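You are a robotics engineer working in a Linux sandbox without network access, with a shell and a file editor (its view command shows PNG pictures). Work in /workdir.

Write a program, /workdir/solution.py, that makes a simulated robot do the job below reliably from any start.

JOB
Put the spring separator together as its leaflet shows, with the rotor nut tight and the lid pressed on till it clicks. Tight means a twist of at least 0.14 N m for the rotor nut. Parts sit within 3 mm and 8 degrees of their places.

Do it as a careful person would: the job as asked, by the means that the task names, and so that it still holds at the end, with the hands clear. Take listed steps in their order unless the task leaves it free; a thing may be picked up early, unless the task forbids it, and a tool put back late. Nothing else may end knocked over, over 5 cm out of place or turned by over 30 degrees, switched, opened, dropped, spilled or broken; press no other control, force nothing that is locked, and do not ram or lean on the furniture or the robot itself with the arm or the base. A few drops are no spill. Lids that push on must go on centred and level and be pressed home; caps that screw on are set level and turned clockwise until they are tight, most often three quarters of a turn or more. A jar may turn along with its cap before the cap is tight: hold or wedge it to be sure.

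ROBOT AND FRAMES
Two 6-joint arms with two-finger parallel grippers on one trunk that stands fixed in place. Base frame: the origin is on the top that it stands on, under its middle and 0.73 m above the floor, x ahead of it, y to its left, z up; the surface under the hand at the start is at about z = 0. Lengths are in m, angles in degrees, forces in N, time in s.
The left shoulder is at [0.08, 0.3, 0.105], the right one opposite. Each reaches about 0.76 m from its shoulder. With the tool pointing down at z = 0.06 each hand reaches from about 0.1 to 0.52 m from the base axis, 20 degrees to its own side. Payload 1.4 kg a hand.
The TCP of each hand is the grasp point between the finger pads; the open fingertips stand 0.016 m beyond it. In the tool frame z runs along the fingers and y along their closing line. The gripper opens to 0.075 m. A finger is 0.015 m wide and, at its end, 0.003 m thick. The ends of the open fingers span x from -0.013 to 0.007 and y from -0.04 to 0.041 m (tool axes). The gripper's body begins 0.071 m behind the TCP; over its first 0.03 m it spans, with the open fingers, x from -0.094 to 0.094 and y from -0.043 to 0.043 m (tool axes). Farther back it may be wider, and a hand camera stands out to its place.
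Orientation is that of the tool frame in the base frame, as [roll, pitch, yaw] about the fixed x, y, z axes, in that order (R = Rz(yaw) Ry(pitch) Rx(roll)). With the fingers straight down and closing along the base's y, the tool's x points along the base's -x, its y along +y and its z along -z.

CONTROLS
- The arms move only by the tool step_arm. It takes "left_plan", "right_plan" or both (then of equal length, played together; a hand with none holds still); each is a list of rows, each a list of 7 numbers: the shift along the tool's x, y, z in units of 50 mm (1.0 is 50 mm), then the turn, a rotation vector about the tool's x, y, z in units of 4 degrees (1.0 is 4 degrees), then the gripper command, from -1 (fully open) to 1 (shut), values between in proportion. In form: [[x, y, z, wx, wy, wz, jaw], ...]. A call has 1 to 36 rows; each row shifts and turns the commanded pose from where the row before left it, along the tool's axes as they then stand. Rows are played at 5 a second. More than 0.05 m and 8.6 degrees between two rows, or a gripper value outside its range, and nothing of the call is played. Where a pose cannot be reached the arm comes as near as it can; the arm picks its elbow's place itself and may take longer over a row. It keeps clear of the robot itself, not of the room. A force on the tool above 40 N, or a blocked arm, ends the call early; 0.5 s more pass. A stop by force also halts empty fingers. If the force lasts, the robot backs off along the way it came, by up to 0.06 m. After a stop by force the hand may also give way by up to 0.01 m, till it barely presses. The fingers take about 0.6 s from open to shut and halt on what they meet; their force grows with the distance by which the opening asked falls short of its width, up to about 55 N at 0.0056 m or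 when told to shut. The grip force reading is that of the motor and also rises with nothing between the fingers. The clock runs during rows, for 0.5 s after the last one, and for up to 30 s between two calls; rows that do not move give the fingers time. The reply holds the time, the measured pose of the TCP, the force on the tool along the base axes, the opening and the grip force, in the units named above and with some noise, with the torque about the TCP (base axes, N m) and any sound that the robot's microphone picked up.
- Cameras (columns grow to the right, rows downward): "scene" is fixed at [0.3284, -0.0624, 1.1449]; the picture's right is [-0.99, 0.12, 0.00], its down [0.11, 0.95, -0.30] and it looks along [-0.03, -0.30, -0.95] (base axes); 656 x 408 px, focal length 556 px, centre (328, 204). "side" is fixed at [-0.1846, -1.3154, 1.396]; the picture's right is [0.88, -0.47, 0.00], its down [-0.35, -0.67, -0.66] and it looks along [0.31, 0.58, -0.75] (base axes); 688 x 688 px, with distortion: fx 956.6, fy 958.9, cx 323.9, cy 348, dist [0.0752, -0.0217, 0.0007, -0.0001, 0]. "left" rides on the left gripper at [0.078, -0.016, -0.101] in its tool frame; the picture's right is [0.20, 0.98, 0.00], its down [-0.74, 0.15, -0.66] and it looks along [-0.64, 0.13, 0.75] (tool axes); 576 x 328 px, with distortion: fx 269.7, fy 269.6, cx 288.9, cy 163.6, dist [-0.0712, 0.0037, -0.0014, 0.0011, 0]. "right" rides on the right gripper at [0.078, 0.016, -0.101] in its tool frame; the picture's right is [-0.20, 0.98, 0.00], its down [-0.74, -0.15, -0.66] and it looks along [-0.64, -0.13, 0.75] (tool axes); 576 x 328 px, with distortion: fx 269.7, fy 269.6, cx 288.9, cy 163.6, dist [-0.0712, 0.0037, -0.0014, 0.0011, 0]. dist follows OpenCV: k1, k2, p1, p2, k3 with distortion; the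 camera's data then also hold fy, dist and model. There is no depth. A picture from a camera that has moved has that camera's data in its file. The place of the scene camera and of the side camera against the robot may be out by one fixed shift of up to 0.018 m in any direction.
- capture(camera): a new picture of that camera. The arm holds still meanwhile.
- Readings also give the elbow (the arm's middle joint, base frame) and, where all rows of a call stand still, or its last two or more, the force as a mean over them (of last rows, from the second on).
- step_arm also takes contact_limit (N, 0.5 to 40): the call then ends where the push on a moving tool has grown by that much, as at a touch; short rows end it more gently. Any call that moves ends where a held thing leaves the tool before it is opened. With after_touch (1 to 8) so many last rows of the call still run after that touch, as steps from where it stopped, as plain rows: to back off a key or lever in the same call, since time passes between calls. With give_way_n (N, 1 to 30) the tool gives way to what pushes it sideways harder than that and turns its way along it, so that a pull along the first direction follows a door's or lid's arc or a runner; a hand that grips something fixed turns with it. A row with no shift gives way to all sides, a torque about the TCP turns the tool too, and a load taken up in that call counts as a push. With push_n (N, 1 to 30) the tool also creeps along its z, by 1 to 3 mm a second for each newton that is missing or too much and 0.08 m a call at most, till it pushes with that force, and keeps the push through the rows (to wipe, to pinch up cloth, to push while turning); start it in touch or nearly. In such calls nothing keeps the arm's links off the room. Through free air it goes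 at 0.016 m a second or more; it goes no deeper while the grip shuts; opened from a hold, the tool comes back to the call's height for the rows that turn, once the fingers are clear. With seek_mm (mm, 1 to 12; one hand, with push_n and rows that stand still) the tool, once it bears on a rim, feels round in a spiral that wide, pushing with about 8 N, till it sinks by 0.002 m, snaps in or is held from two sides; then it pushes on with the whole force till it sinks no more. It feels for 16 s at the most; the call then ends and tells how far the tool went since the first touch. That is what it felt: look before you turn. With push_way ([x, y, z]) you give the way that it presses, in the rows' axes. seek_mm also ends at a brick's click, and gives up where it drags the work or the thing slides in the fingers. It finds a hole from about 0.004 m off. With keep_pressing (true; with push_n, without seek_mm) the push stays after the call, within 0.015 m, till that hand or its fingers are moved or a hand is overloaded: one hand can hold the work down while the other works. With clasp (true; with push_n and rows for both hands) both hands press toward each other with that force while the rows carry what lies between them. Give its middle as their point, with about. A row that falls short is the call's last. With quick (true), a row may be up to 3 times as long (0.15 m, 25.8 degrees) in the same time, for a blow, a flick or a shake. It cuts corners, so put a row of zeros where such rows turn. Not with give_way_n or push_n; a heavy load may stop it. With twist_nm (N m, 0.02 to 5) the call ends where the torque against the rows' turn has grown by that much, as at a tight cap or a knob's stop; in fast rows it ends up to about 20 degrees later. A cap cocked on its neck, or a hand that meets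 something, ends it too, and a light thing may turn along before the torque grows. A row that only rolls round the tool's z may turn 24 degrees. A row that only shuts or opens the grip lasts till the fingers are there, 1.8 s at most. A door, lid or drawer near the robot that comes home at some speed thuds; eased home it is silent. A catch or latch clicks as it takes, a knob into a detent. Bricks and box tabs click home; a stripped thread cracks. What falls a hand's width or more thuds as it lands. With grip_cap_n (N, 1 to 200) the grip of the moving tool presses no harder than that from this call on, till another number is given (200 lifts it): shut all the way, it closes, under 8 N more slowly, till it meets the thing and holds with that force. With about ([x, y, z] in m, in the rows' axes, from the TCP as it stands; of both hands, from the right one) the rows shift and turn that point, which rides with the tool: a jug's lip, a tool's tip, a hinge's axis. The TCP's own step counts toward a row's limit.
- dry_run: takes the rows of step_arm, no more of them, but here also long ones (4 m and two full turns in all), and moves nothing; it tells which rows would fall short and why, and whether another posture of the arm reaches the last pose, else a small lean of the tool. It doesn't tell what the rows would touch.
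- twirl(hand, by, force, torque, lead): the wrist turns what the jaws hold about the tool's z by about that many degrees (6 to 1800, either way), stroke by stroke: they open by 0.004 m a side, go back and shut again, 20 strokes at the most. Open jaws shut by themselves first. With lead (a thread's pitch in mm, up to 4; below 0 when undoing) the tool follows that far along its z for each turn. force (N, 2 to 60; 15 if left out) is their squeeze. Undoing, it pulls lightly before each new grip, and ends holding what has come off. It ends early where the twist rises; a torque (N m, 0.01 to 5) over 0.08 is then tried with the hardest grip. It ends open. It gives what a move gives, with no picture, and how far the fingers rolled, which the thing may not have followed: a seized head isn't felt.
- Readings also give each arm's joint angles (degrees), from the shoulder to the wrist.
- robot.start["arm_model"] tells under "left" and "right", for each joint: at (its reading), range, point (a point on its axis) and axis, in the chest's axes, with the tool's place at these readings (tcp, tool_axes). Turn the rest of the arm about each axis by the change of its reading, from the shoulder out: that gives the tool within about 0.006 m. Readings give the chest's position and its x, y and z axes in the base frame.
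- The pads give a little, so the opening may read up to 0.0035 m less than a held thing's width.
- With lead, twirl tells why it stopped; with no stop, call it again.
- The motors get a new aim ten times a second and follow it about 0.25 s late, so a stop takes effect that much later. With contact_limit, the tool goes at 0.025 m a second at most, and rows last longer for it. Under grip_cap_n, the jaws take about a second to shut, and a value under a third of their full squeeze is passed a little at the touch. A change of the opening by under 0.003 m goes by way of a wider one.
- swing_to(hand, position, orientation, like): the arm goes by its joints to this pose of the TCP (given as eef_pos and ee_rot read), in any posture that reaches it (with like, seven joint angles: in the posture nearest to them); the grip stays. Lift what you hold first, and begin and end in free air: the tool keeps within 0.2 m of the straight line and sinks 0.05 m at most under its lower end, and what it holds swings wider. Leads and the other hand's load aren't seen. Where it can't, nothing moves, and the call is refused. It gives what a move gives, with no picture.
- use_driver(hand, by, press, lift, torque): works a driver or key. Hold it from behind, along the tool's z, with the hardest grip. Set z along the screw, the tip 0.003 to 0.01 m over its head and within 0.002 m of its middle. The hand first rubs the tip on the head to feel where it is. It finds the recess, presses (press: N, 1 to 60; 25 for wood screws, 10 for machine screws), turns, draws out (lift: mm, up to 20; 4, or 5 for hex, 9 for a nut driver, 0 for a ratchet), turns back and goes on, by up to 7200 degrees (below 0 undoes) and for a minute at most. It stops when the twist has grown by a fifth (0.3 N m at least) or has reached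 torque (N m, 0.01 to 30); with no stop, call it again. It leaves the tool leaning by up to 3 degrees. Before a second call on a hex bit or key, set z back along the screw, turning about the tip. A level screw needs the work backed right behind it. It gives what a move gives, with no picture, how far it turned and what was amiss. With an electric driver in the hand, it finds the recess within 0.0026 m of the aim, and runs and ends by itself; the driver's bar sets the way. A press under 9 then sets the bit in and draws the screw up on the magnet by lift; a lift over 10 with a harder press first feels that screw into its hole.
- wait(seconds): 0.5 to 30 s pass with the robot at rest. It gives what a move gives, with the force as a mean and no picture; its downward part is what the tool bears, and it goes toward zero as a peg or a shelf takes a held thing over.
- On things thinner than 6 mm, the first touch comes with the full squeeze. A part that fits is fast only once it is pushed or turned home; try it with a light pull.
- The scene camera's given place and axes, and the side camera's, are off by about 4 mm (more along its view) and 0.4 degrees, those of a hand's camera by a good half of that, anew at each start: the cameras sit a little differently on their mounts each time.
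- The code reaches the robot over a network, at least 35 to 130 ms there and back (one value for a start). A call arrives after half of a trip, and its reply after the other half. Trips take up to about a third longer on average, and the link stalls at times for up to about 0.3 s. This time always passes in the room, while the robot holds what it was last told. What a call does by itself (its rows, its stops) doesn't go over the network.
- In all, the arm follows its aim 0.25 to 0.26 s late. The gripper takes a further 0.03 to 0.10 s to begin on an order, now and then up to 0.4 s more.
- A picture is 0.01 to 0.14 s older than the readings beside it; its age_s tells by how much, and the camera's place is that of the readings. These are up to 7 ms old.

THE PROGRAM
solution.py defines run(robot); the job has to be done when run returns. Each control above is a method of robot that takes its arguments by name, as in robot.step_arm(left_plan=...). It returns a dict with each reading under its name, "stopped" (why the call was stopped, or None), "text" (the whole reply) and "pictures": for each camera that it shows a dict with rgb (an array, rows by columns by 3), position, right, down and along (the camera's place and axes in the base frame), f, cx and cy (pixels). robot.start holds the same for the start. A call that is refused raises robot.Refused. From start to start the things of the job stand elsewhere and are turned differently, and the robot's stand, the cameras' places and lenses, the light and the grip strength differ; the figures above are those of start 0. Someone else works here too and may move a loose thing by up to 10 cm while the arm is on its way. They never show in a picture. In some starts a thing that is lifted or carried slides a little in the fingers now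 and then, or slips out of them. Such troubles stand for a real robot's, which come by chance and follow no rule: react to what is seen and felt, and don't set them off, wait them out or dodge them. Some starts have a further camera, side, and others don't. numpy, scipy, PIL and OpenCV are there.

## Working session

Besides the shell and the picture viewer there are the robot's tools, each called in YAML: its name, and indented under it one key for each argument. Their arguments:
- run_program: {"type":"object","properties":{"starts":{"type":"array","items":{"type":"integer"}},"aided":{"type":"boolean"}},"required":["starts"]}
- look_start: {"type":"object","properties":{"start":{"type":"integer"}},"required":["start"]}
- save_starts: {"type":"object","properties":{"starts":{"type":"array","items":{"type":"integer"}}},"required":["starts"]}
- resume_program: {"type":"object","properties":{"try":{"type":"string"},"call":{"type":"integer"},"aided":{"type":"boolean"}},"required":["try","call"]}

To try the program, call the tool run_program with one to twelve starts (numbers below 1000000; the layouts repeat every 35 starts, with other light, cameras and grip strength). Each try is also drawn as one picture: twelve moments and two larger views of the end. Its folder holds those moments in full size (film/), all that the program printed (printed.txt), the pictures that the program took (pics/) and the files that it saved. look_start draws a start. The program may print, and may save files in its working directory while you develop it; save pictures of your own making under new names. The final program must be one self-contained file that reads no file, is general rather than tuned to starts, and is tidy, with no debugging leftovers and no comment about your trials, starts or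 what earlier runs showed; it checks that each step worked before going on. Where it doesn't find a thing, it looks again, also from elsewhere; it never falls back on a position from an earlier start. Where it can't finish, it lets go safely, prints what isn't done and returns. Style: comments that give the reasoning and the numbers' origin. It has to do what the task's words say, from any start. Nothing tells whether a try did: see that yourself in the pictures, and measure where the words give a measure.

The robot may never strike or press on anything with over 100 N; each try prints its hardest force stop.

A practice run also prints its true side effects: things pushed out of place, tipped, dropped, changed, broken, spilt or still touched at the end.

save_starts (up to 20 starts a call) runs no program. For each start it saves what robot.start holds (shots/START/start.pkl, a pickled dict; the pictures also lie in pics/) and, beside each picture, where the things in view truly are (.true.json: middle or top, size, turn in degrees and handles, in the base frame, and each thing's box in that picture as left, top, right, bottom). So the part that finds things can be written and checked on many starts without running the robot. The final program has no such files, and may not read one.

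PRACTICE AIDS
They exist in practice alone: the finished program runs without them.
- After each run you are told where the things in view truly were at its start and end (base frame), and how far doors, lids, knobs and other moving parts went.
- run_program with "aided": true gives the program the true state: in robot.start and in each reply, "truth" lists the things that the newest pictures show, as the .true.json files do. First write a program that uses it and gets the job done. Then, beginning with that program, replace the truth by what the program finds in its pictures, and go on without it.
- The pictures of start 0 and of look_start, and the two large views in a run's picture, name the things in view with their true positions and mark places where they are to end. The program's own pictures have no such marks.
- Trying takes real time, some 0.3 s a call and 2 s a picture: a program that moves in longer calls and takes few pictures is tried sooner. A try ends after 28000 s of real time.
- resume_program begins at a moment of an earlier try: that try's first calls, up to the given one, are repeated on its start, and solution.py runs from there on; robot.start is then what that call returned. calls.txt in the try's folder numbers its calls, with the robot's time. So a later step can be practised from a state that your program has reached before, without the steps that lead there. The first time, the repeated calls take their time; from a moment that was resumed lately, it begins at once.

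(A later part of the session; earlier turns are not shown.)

run_program:
  starts: [66,56,62,32,33,34,9,10,11,14,15,20]
  aided: true

```text
start 66: the program ran to its end; ended at 556 s after 395 calls; force stops 0; side effects: none; picture: runs/031_start66/film.png
truly, at the start (base frame, m): catch cup middle [0.393, -0.04, 0.028], turned -117.0 degrees; orange rotor middle [0.18, 0.139, 0.013], turned -140.0 degrees; separator drum middle [0.338, 0.214, 0.031], turned -175.0 degrees; chute gate middle [0.137, -0.114, 0.006], turned 96.0 degrees; feed hopper middle [0.409, -0.21, 0.023], turned -77.0 degrees; rotor nut middle [0.309, 0.101, 0.007], turned 157.0 degrees; drum lid middle [0.201, 0.002, 0.014], turned -48.0 degrees; thumb nut middle [0.333, 0.333, 0.007], turned 90.0 degrees; press bridge middle [0.413, 0.368, 0.006], turned -86.0 degrees; thumb nut middle [0.323, 0.403, 0.007], turned 90.0 degrees; palm knob middle [0.233, 0.378, 0.015], turned 90.0 degrees; hand press leaflet middle [0.582, 0.538, 0.133], turned -90.0 degrees; gate rest middle [0.188, -0.102, 0.007], turned 0.0 degrees; brass die middle [0.193, 0.523, 0.008], turned -84.0 degrees; spring separator leaflet middle [0.58, -0.019, 0.133], turned -91.0 degrees; return spring middle [0.308, 0.688, 0.025], turned 90.0 degrees
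truly, at the end (base frame, m): catch cup middle [0.298, -0.131, 0.034], turned -117.0 degrees; orange rotor middle [0.298, -0.032, 0.086], turned 180.0 degrees; separator drum middle [0.298, -0.064, 0.101], turned -89.0 degrees; chute gate middle [0.298, -0.1, 0.118], turned 91.0 degrees; feed hopper middle [0.298, -0.031, 0.16], turned -32.0 degrees; rotor nut middle [0.298, -0.032, 0.106], turned -98.0 degrees; drum lid middle [0.297, -0.032, 0.139], turned -104.0 degrees; brass die middle [0.193, 0.523, 0.008], turned -84.0 degrees; return spring middle [0.308, 0.688, 0.025], turned 90.0 degrees; palm knob middle [0.233, 0.378, 0.015], turned 90.0 degrees; return spring middle [0.293, 0.758, 0.025], turned 160.0 degrees; thumb nut middle [0.323, 0.403, 0.007], turned 90.0 degrees; press ram middle [0.398, 0.723, 0.045], turned -95.0 degrees; thumb nut middle [0.333, 0.333, 0.007], turned 90.0 degrees; press bridge middle [0.413, 0.368, 0.006], turned -86.0 degrees
Setback: the lid is not where it was
The separator is put together.
calls 395 real 742 cpu 38

start 56: the program ran to its end; ended at 651 s after 410 calls; force stops 0; side effects: none; picture: runs/031_start56/film.png
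truly, at the start (base frame, m): catch cup middle [0.426, -0.084, 0.028], turned -152.0 degrees; orange rotor middle [0.21, 0.154, 0.013], turned -167.0 degrees; separator drum middle [0.39, 0.107, 0.031], turned -2.0 degrees; chute gate middle [0.239, -0.234, 0.006], turned -90.0 degrees; feed hopper middle [0.308, -0.243, 0.023], turned 150.0 degrees; rotor nut middle [0.268, 0.0, 0.007], turned 102.0 degrees; drum lid middle [0.42, -0.324, 0.014], turned -166.0 degrees; thumb nut middle [0.383, 0.333, 0.007], turned 90.0 degrees; press bridge middle [0.463, 0.368, 0.006], turned -86.0 degrees; thumb nut middle [0.373, 0.403, 0.007], turned 90.0 degrees; palm knob middle [0.283, 0.378, 0.015], turned 90.0 degrees; gate rest middle [0.238, -0.102, 0.007], turned 0.0 degrees; brass die middle [0.243, 0.523, 0.008], turned -84.0 degrees; spring separator leaflet middle [0.626, -0.066, 0.133], turned -89.0 degrees; hand press leaflet middle [0.632, 0.538, 0.133], turned -90.0 degrees
truly, at the end (base frame, m): catch cup middle [0.348, -0.13, 0.034], turned -153.0 degrees; orange rotor middle [0.348, -0.032, 0.086], turned 180.0 degrees; separator drum middle [0.348, -0.063, 0.101], turned -89.0 degrees; chute gate middle [0.349, -0.098, 0.118], turned 91.0 degrees; feed hopper middle [0.347, -0.031, 0.16], turned 105.0 degrees; rotor nut middle [0.348, -0.032, 0.106], turned -104.0 degrees; drum lid middle [0.348, -0.031, 0.139], turned -121.0 degrees; brass die middle [0.243, 0.523, 0.008], turned -84.0 degrees; palm knob middle [0.283, 0.378, 0.015], turned 90.0 degrees; thumb nut middle [0.373, 0.403, 0.007], turned 90.0 degrees; thumb nut middle [0.383, 0.333, 0.007], turned 90.0 degrees; press bridge middle [0.463, 0.368, 0.006], turned -86.0 degrees
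Setback: the drum slipped out
The separator is put together.
calls 410 real 857 cpu 80

start 62: the program ran to its end; ended at 584 s after 384 calls; force stops 0; side effects: none; picture: runs/031_start62/film.png
truly, at the start (base frame, m): catch cup middle [0.441, -0.251, 0.028], turned 99.0 degrees; orange rotor middle [0.314, 0.081, 0.013], turned 1.0 degrees; separator drum middle [0.446, 0.022, 0.031], turned -93.0 degrees; chute gate middle [0.212, -0.042, 0.006], turned -156.0 degrees; feed hopper middle [0.419, -0.12, 0.023], turned -120.0 degrees; rotor nut middle [0.228, 0.054, 0.007], turned -123.0 degrees; drum lid middle [0.284, -0.242, 0.014], turned -1.0 degrees; thumb nut middle [0.383, 0.333, 0.007], turned 90.0 degrees; press bridge middle [0.463, 0.368, 0.006], turned -86.0 degrees; thumb nut middle [0.373, 0.403, 0.007], turned 90.0 degrees; palm knob middle [0.283, 0.378, 0.015], turned 90.0 degrees; gate rest middle [0.238, -0.102, 0.007], turned 0.0 degrees; brass die middle [0.243, 0.523, 0.008], turned -84.0 degrees; spring separator leaflet middle [0.632, -0.072, 0.133], turned -90.0 degrees; hand press leaflet middle [0.632, 0.538, 0.133], turned -90.0 degrees; press ram middle [0.448, 0.723, 0.045], turned -95.0 degrees
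truly, at the end (base frame, m): catch cup middle [0.348, -0.131, 0.034], turned -21.0 degrees; separator drum middle [0.349, -0.064, 0.101], turned -90.0 degrees; chute gate middle [0.35, -0.1, 0.118], turned 91.0 degrees; feed hopper middle [0.349, -0.032, 0.16], turned 123.0 degrees; drum lid middle [0.349, -0.032, 0.139], turned -45.0 degrees; brass die middle [0.243, 0.523, 0.008], turned -84.0 degrees; palm knob middle [0.283, 0.378, 0.015], turned 90.0 degrees; thumb nut middle [0.373, 0.403, 0.007], turned 90.0 degrees; thumb nut middle [0.383, 0.333, 0.007], turned 90.0 degrees; press ram middle [0.448, 0.723, 0.045], turned -95.0 degrees; press bridge middle [0.463, 0.368, 0.006], turned -86.0 degrees
The separator is put together.
calls 384 real 782 cpu 40

start 32: the program ran to its end; ended at 593 s after 384 calls; force stops 0; side effects: none; picture: runs/031_start32/film.png
truly, at the start (base frame, m): catch cup middle [0.452, -0.059, 0.028], turned -79.0 degrees; orange rotor middle [0.198, 0.068, 0.013], turned 163.0 degrees; separator drum middle [0.444, 0.11, 0.031], turned -97.0 degrees; chute gate middle [0.266, -0.213, 0.006], turned -138.0 degrees; feed hopper middle [0.102, -0.116, 0.023], turned -18.0 degrees; rotor nut middle [0.292, -0.308, 0.007], turned -180.0 degrees; drum lid middle [0.381, -0.264, 0.014], turned -141.0 degrees; thumb nut middle [0.383, 0.333, 0.007], turned 90.0 degrees; press bridge middle [0.463, 0.368, 0.006], turned -86.0 degrees; thumb nut middle [0.373, 0.403, 0.007], turned 90.0 degrees; palm knob middle [0.283, 0.378, 0.015], turned 90.0 degrees; gate rest middle [0.238, -0.102, 0.007], turned 0.0 degrees; brass die middle [0.243, 0.523, 0.008], turned -84.0 degrees; spring separator leaflet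 middle [0.621, -0.053, 0.133], turned -88.0 degrees; hand press leaflet middle [0.632, 0.538, 0.133], turned -90.0 degrees; press ram middle [0.448, 0.723, 0.045], turned -95.0 degrees
truly, at the end (base frame, m): catch cup middle [0.348, -0.13, 0.034], turned -95.0 degrees; orange rotor middle [0.348, -0.032, 0.086], turned 180.0 degrees; separator drum middle [0.348, -0.063, 0.101], turned -90.0 degrees; chute gate middle [0.348, -0.098, 0.117], turned 90.0 degrees; feed hopper middle [0.348, -0.03, 0.16], turned -4.0 degrees; rotor nut middle [0.348, -0.032, 0.106], turned 23.0 degrees; drum lid middle [0.348, -0.031, 0.139], turned -79.0 degrees; brass die middle [0.243, 0.523, 0.008], turned -84.0 degrees; palm knob middle [0.283, 0.378, 0.015], turned 90.0 degrees; thumb nut middle [0.373, 0.403, 0.007], turned 90.0 degrees; thumb nut middle [0.383, 0.333, 0.007], turned 90.0 degrees; press ram middle [0.448, 0.723, 0.045], turned -95.0 degrees; press bridge middle [0.463, 0.368, 0.006], turned -86.0 degrees
Setback: the lid is not where it was
The separator is put together.
calls 384 real 781 cpu 38

start 33: the program ran to its end; ended at 542 s after 347 calls; force stops 0; side effects: none; picture: runs/031_start33/film.png
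truly, at the start (base frame, m): catch cup middle [0.432, -0.306, 0.028], turned -55.0 degrees; orange rotor middle [0.436, -0.17, 0.013], turned 19.0 degrees; separator drum middle [0.355, -0.024, 0.031], turned -128.0 degrees; chute gate middle [0.34, -0.425, 0.006], turned -118.0 degrees; feed hopper middle [0.464, -0.415, 0.023], turned -133.0 degrees; rotor nut middle [0.267, -0.301, 0.007], turned 167.0 degrees; drum lid middle [0.218, -0.394, 0.014], turned 16.0 degrees; thumb nut middle [0.373, 0.253, 0.007], turned 90.0 degrees; press bridge middle [0.463, 0.218, 0.006], turned -86.0 degrees; thumb nut middle [0.383, 0.183, 0.007], turned 90.0 degrees; palm knob middle [0.283, 0.228, 0.015], turned 90.0 degrees; brass die middle [0.243, 0.373, 0.008], turned -84.0 degrees; hand press leaflet middle [0.632, 0.388, 0.133], turned -90.0 degrees; return spring middle [0.358, 0.538, 0.025], turned 90.0 degrees; press ram middle [0.448, 0.573, 0.045], turned -95.0 degrees; gate rest middle [0.238, -0.252, 0.007], turned 0.0 degrees
truly, at the end (base frame, m): catch cup middle [0.347, -0.28, 0.034], turned 50.0 degrees; orange rotor middle [0.348, -0.182, 0.086], turned 0.0 degrees; separator drum middle [0.347, -0.214, 0.101], turned -90.0 degrees; chute gate middle [0.347, -0.249, 0.118], turned 92.0 degrees; feed hopper middle [0.347, -0.181, 0.16], turned -45.0 degrees; rotor nut middle [0.348, -0.182, 0.106], turned 29.0 degrees; drum lid middle [0.347, -0.182, 0.139], turned 16.0 degrees; return spring middle [0.358, 0.538, 0.025], turned 90.0 degrees; brass die middle [0.243, 0.373, 0.008], turned -84.0 degrees; press ram middle [0.448, 0.573, 0.045], turned -95.0 degrees; palm knob middle [0.283, 0.228, 0.015], turned 90.0 degrees; thumb nut middle [0.373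, 0.253, 0.007], turned 90.0 degrees; thumb nut middle [0.383, 0.183, 0.007], turned 90.0 degrees; hand press leaflet middle [0.632, 0.388, 0.133], turned -90.0 degrees; press bridge middle [0.463, 0.218, 0.006], turned -86.0 degrees; gate rest middle [0.238, -0.252, 0.007], turned 0.0 degrees
Setback: the rotor is not where it was
The separator is put together.
calls 347 real 688 cpu 36

start 34: the program ran to its end; ended at 713 s after 473 calls; force stops 0; side effects: none; picture: runs/031_start34/film.png
truly, at the start (base frame, m): catch cup middle [0.377, -0.28, 0.028], turned -21.0 degrees; orange rotor middle [0.074, -0.155, 0.013], turned -9.0 degrees; separator drum middle [0.36, 0.1, 0.031], turned 105.0 degrees; chute gate middle [0.228, 0.082, 0.006], turned -24.0 degrees; feed hopper middle [0.362, -0.182, 0.023], turned -169.0 degrees; rotor nut middle [0.192, -0.043, 0.007], turned -20.0 degrees; drum lid middle [0.246, -0.24, 0.014], turned 129.0 degrees; thumb nut middle [0.333, 0.333, 0.007], turned 90.0 degrees; press bridge middle [0.413, 0.368, 0.006], turned -86.0 degrees; thumb nut middle [0.323, 0.403, 0.007], turned 90.0 degrees; palm knob middle [0.233, 0.378, 0.015], turned 90.0 degrees; spring separator leaflet middle [0.579, -0.113, 0.133], turned -91.0 degrees; hand press leaflet middle [0.582, 0.538, 0.133], turned -90.0 degrees; gate rest middle [0.188, -0.102, 0.007], turned 0.0 degrees; brass die middle [0.193, 0.523, 0.008], turned -84.0 degrees
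truly, at the end (base frame, m): catch cup middle [0.298, -0.13, 0.034], turned -111.0 degrees; orange rotor middle [0.298, -0.032, 0.086], turned 0.0 degrees; separator drum middle [0.298, -0.064, 0.101], turned -90.0 degrees; chute gate middle [0.297, -0.101, 0.118], turned 90.0 degrees; feed hopper middle [0.297, -0.032, 0.16], turned 174.0 degrees; rotor nut middle [0.298, -0.032, 0.106], turned -36.0 degrees; drum lid middle [0.298, -0.032, 0.139], turned 57.0 degrees; brass die middle [0.193, 0.523, 0.008], turned -84.0 degrees; palm knob middle [0.233, 0.378, 0.015], turned 90.0 degrees; thumb nut middle [0.323, 0.403, 0.007], turned 90.0 degrees; thumb nut middle [0.333, 0.333, 0.007], turned 90.0 degrees; press bridge middle [0.413, 0.368, 0.006], turned -86.0 degrees; hand press leaflet middle [0.582, 0.538, 0.133], turned -90.0 degrees
Setback: the gate leans in its slot
The separator is put together.
calls 473 real 949 cpu 73

start 9: the program ran to its end; ended at 607 s after 398 calls; force stops 0; side effects: none; picture: runs/031_start9/film.png
truly, at the start (base frame, m): catch cup middle [0.321, -0.253, 0.028], turned -46.0 degrees; orange rotor middle [0.182, 0.175, 0.013], turned -94.0 degrees; separator drum middle [0.387, 0.064, 0.031], turned -1.0 degrees; chute gate middle [0.42, -0.022, 0.006], turned -150.0 degrees; feed hopper middle [0.118, 0.041, 0.023], turned 135.0 degrees; rotor nut middle [0.358, 0.146, 0.007], turned 141.0 degrees; drum lid middle [0.18, -0.199, 0.014], turned 129.0 degrees; thumb nut middle [0.333, 0.333, 0.007], turned 90.0 degrees; press bridge middle [0.413, 0.368, 0.006], turned -86.0 degrees; thumb nut middle [0.323, 0.403, 0.007], turned 90.0 degrees; palm knob middle [0.233, 0.378, 0.015],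 turned 90.0 degrees; spring separator leaflet middle [0.582, -0.072, 0.133], turned -90.0 degrees; hand press leaflet middle [0.582, 0.538, 0.133], turned -90.0 degrees; gate rest middle [0.188, -0.102, 0.007], turned 0.0 degrees; brass die middle [0.193, 0.523, 0.008], turned -84.0 degrees; return spring middle [0.308, 0.688, 0.025], turned 90.0 degrees
truly, at the end (base frame, m): catch cup middle [0.299, -0.13, 0.034], turned -47.0 degrees; orange rotor middle [0.298, -0.032, 0.086], turned -90.0 degrees; separator drum middle [0.299, -0.064, 0.101], turned -88.0 degrees; chute gate middle [0.299, -0.1, 0.118], turned 91.0 degrees; feed hopper middle [0.298, -0.032, 0.16], turned 43.0 degrees; rotor nut middle [0.298, -0.032, 0.106], turned 155.0 degrees; drum lid middle [0.298, -0.032, 0.139], turned -172.0 degrees; brass die middle [0.193, 0.523, 0.008], turned -84.0 degrees; return spring middle [0.308, 0.688, 0.025], turned 90.0 degrees; palm knob middle [0.233, 0.378, 0.015], turned 90.0 degrees; thumb nut middle [0.323, 0.403, 0.007], turned 90.0 degrees; return spring middle [0.293, 0.758, 0.025], turned 160.0 degrees; thumb nut middle [0.333, 0.333, 0.007], turned 90.0 degrees; press ram middle [0.398, 0.723, 0.045], turned -95.0 degrees; press bridge middle [0.413, 0.368, 0.006], turned -86.0 degrees; hand press leaflet middle [0.582, 0.538, 0.133], turned -90.0 degrees
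Setback: the rotor nut wants a second look
The separator is put together.
calls 398 real 816 cpu 58

start 10: the program ran to its end; ended at 733 s after 466 calls; force stops 0; side effects: none; picture: runs/031_start10/film.png
truly, at the start (base frame, m): catch cup middle [0.198, 0.006, 0.028], turned -39.0 degrees; orange rotor middle [0.209, 0.187, 0.013], turned -139.0 degrees; separator drum middle [0.391, 0.111, 0.031], turned 54.0 degrees; chute gate middle [0.39, -0.009, 0.006], turned 53.0 degrees; feed hopper middle [0.322, -0.279, 0.023], turned -68.0 degrees; rotor nut middle [0.212, 0.091, 0.007], turned -71.0 degrees; drum lid middle [0.198, -0.232, 0.014], turned -113.0 degrees; thumb nut middle [0.333, 0.333, 0.007], turned 90.0 degrees; press bridge middle [0.413, 0.368, 0.006], turned -86.0 degrees; thumb nut middle [0.323, 0.403, 0.007], turned 90.0 degrees; palm knob middle [0.233, 0.378, 0.015], turned 90.0 degrees; spring separator leaflet middle [0.58, -0.08, 0.133], turned -89.0 degrees; hand press leaflet middle [0.582, 0.538, 0.133], turned -90.0 degrees; gate rest middle [0.188, -0.102, 0.007], turned 0.0 degrees; brass die middle [0.193, 0.523, 0.008], turned -84.0 degrees; return spring middle [0.308, 0.688, 0.025], turned 90.0 degrees
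truly, at the end (base frame, m): catch cup middle [0.298, -0.129, 0.034], turned 95.0 degrees; orange rotor middle [0.298, -0.032, 0.086], turned 179.0 degrees; separator drum middle [0.299, -0.063, 0.101], turned -89.0 degrees; chute gate middle [0.299, -0.098, 0.118], turned 90.0 degrees; feed hopper middle [0.298, -0.03, 0.16], turned -52.0 degrees; rotor nut middle [0.298, -0.032, 0.106], turned -30.0 degrees; drum lid middle [0.298, -0.031, 0.139], turned -143.0 degrees; brass die middle [0.193, 0.523, 0.008], turned -84.0 degrees; return spring middle [0.308, 0.688, 0.025], turned 90.0 degrees; palm knob middle [0.233, 0.378, 0.015], turned 90.0 degrees; return spring middle [0.293, 0.758, 0.025], turned 160.0 degrees; thumb nut middle [0.323, 0.403, 0.007], turned 90.0 degrees; press ram middle [0.398, 0.723, 0.045], turned -95.0 degrees; thumb nut middle [0.333, 0.333, 0.007], turned 90.0 degrees; press bridge middle [0.413, 0.368, 0.006], turned -86.0 degrees
Setback: the rotor nut is not where it was
The separator is put together.
calls 466 real 961 cpu 63

start 11: the program ran to its end; ended at 594 s after 380 calls; force stops 0; side effects: none; picture: runs/031_start11/film.png
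truly, at the start (base frame, m): catch cup middle [0.311, -0.34, 0.028], turned 161.0 degrees; orange rotor middle [0.234, 0.098, 0.013], turned -109.0 degrees; separator drum middle [0.379, -0.009, 0.031], turned -79.0 degrees; chute gate middle [0.241, -0.12, 0.007], turned 0.0 degrees; feed hopper middle [0.31, -0.228, 0.023], turned 43.0 degrees; rotor nut middle [0.018, -0.163, 0.007], turned -44.0 degrees; drum lid middle [0.096, -0.143, 0.014], turned -6.0 degrees; press bridge middle [0.413, 0.318, 0.006], turned -86.0 degrees; thumb nut middle [0.333, 0.283, 0.007], turned 90.0 degrees; thumb nut middle [0.323, 0.353, 0.007], turned 90.0 degrees; palm knob middle [0.233, 0.328, 0.015], turned 90.0 degrees; spring separator leaflet middle [0.582, -0.122, 0.133], turned -90.0 degrees; hand press leaflet middle [0.582, 0.488, 0.133], turned -90.0 degrees; gate rest middle [0.188, -0.152, 0.007], turned 0.0 degrees; brass die middle [0.193, 0.473, 0.008], turned -84.0 degrees; press ram middle [0.398, 0.673, 0.045], turned -95.0 degrees
truly, at the end (base frame, m): catch cup middle [0.299, -0.18, 0.034], turned 131.0 degrees; orange rotor middle [0.298, -0.082, 0.086], turned -90.0 degrees; separator drum middle [0.297, -0.113, 0.101], turned -91.0 degrees; chute gate middle [0.296, -0.148, 0.117], turned 89.0 degrees; feed hopper middle [0.298, -0.081, 0.16], turned 102.0 degrees; rotor nut middle [0.298, -0.082, 0.106], turned -60.0 degrees; drum lid middle [0.298, -0.081, 0.139], turned -82.0 degrees; brass die middle [0.193, 0.473, 0.008], turned -84.0 degrees; palm knob middle [0.233, 0.328, 0.015], turned 90.0 degrees; thumb nut middle [0.323, 0.353, 0.007], turned 90.0 degrees; press ram middle [0.398, 0.673, 0.045], turned -95.0 degrees; thumb nut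 middle [0.333, 0.283, 0.007], turned 90.0 degrees; press bridge middle [0.413, 0.318, 0.006], turned -86.0 degrees; hand press leaflet middle [0.582, 0.488, 0.133], turned -90.0 degrees
The separator is put together.
calls 380 real 817 cpu 62

start 14: the program ran to its end; ended at 527 s after 356 calls; force stops 0; side effects: none; picture: runs/031_start14/film.png
truly, at the start (base frame, m): catch cup middle [0.481, 0.197, 0.028], turned 18.0 degrees; orange rotor middle [0.072, -0.112, 0.013], turned 61.0 degrees; separator drum middle [0.384, 0.012, 0.031], turned -94.0 degrees; chute gate middle [0.149, 0.097, 0.006], turned 167.0 degrees; feed hopper middle [0.377, -0.273, 0.023], turned 41.0 degrees; rotor nut middle [0.222, -0.169, 0.007], turned 127.0 degrees; drum lid middle [0.236, -0.256, 0.014], turned -92.0 degrees; thumb nut middle [0.333, 0.333, 0.007], turned 90.0 degrees; press bridge middle [0.413, 0.368, 0.006], turned -86.0 degrees; thumb nut middle [0.323, 0.403, 0.007], turned 90.0 degrees; palm knob middle [0.233, 0.378, 0.015], turned 90.0 degrees; spring separator leaflet middle [0.564, -0.098, 0.133], turned -91.0 degrees; hand press leaflet middle [0.582, 0.538, 0.133], turned -90.0 degrees; gate rest middle [0.188, -0.102, 0.007], turned 0.0 degrees; brass die middle [0.193, 0.523, 0.008], turned -84.0 degrees; press ram middle [0.398, 0.723, 0.045], turned -95.0 degrees
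truly, at the end (base frame, m): catch cup middle [0.298, -0.129, 0.034], turned 3.0 degrees; orange rotor middle [0.298, -0.032, 0.086], turned 90.0 degrees; separator drum middle [0.297, -0.063, 0.101], turned -91.0 degrees; chute gate middle [0.296, -0.1, 0.118], turned 89.0 degrees; feed hopper middle [0.298, -0.031, 0.16], turned 40.0 degrees; rotor nut middle [0.298, -0.032, 0.106], turned -61.0 degrees; drum lid middle [0.298, -0.031, 0.139], turned -19.0 degrees; brass die middle [0.193, 0.523, 0.008], turned -84.0 degrees; palm knob middle [0.233, 0.378, 0.015], turned 90.0 degrees; thumb nut middle [0.323, 0.403, 0.007], turned 90.0 degrees; press ram middle [0.398, 0.723, 0.045], turned -95.0 degrees; thumb nut middle [0.333, 0.333, 0.007], turned 90.0 degrees; press bridge middle [0.413, 0.368, 0.006], turned -86.0 degrees
The separator is put together.
calls 356 real 718 cpu 35

start 15: the program ran to its end; ended at 667 s after 413 calls; force stops 0; side effects: none; picture: runs/031_start15/film.png
truly, at the start (base frame, m): catch cup middle [0.465, -0.116, 0.028], turned -157.0 degrees; orange rotor middle [0.276, 0.071, 0.013], turned -131.0 degrees; separator drum middle [0.406, 0.109, 0.031], turned 110.0 degrees; chute gate middle [0.225, -0.258, 0.006], turned 48.0 degrees; feed hopper middle [0.427, -0.275, 0.023], turned 54.0 degrees; rotor nut middle [0.589, 0.131, 0.007], turned 46.0 degrees; drum lid middle [0.119, -0.143, 0.014], turned 157.0 degrees; thumb nut middle [0.383, 0.283, 0.007], turned 90.0 degrees; thumb nut middle [0.373, 0.353, 0.007], turned 90.0 degrees; press bridge middle [0.463, 0.318, 0.006], turned -86.0 degrees; palm knob middle [0.283, 0.328, 0.015], turned 90.0 degrees; gate rest middle [0.238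, -0.152, 0.007], turned 0.0 degrees; spring separator leaflet middle [0.632, -0.122, 0.133], turned -90.0 degrees; hand press leaflet middle [0.632, 0.488, 0.133], turned -90.0 degrees; press ram middle [0.448, 0.673, 0.045], turned -95.0 degrees; return spring middle [0.343, 0.708, 0.025], turned 160.0 degrees
truly, at the end (base frame, m): catch cup middle [0.348, -0.181, 0.034], turned -141.0 degrees; orange rotor middle [0.348, -0.082, 0.086], turned 180.0 degrees; separator drum middle [0.347, -0.114, 0.101], turned -90.0 degrees; chute gate middle [0.347, -0.15, 0.118], turned 90.0 degrees; feed hopper middle [0.348, -0.082, 0.16], turned 99.0 degrees; rotor nut middle [0.348, -0.082, 0.106], turned 104.0 degrees; drum lid middle [0.348, -0.082, 0.139], turned 172.0 degrees; brass die middle [0.243, 0.473, 0.008], turned -84.0 degrees; return spring middle [0.358, 0.638, 0.025], turned 90.0 degrees; return spring middle [0.343, 0.708, 0.025], turned 160.0 degrees; palm knob middle [0.283, 0.328, 0.015], turned 90.0 degrees; thumb nut middle [0.373, 0.353, 0.007], turned 90.0 degrees; press ram middle [0.448, 0.673, 0.045], turned -95.0 degrees; thumb nut middle [0.383, 0.283, 0.007], turned 90.0 degrees
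The separator is put together.
calls 413 real 869 cpu 66

start 20: the program ran to its end; ended at 590 s after 379 calls; force stops 0; side effects: none; picture: runs/031_start20/film.png
truly, at the start (base frame, m): catch cup middle [0.449, -0.346, 0.028], turned -114.0 degrees; orange rotor middle [0.468, -0.155, 0.013], turned -108.0 degrees; separator drum middle [0.32, -0.087, 0.031], turned -130.0 degrees; chute gate middle [0.173, -0.221, 0.006], turned 84.0 degrees; feed hopper middle [0.352, -0.334, 0.023], turned -146.0 degrees; rotor nut middle [0.138, -0.375, 0.007], turned 114.0 degrees; drum lid middle [0.239, -0.352, 0.014], turned -72.0 degrees; thumb nut middle [0.373, 0.253, 0.007], turned 90.0 degrees; press bridge middle [0.463, 0.218, 0.006], turned -86.0 degrees; thumb nut middle [0.383, 0.183, 0.007], turned 90.0 degrees; palm knob middle [0.283, 0.228, 0.015], turned 90.0 degrees; gate rest middle [0.238, -0.252, 0.007], turned 0.0 degrees; brass die middle [0.243, 0.373, 0.008], turned -84.0 degrees; spring separator leaflet middle [0.632, -0.222, 0.133], turned -90.0 degrees; hand press leaflet middle [0.632, 0.388, 0.133], turned -90.0 degrees; return spring middle [0.358, 0.538, 0.025], turned 90.0 degrees
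truly, at the end (base frame, m): catch cup middle [0.348, -0.281, 0.034], turned 65.0 degrees; orange rotor middle [0.348, -0.182, 0.086], turned 1.0 degrees; separator drum middle [0.347, -0.213, 0.101], turned -91.0 degrees; chute gate middle [0.347, -0.249, 0.118], turned 89.0 degrees; feed hopper middle [0.348, -0.181, 0.16], turned 18.0 degrees; rotor nut middle [0.348, -0.182, 0.106], turned -143.0 degrees; drum lid middle [0.348, -0.181, 0.139], turned -133.0 degrees; return spring middle [0.358, 0.538, 0.025], turned 90.0 degrees; brass die middle [0.243, 0.373, 0.008], turned -84.0 degrees; press ram middle [0.448, 0.573, 0.045], turned -95.0 degrees; palm knob middle [0.283, 0.228, 0.015], turned 90.0 degrees; thumb nut middle [0.373, 0.253, 0.007], turned 90.0 degrees; thumb nut middle [0.383, 0.183, 0.007], turned 90.0 degrees; hand press leaflet middle [0.632, 0.388, 0.133], turned -90.0 degrees; press bridge middle [0.463, 0.218, 0.006], turned -86.0 degrees; gate rest middle [0.238, -0.252, 0.007], turned 0.0 degrees
The separator is put together.
calls 379 real 795 cpu 63
```

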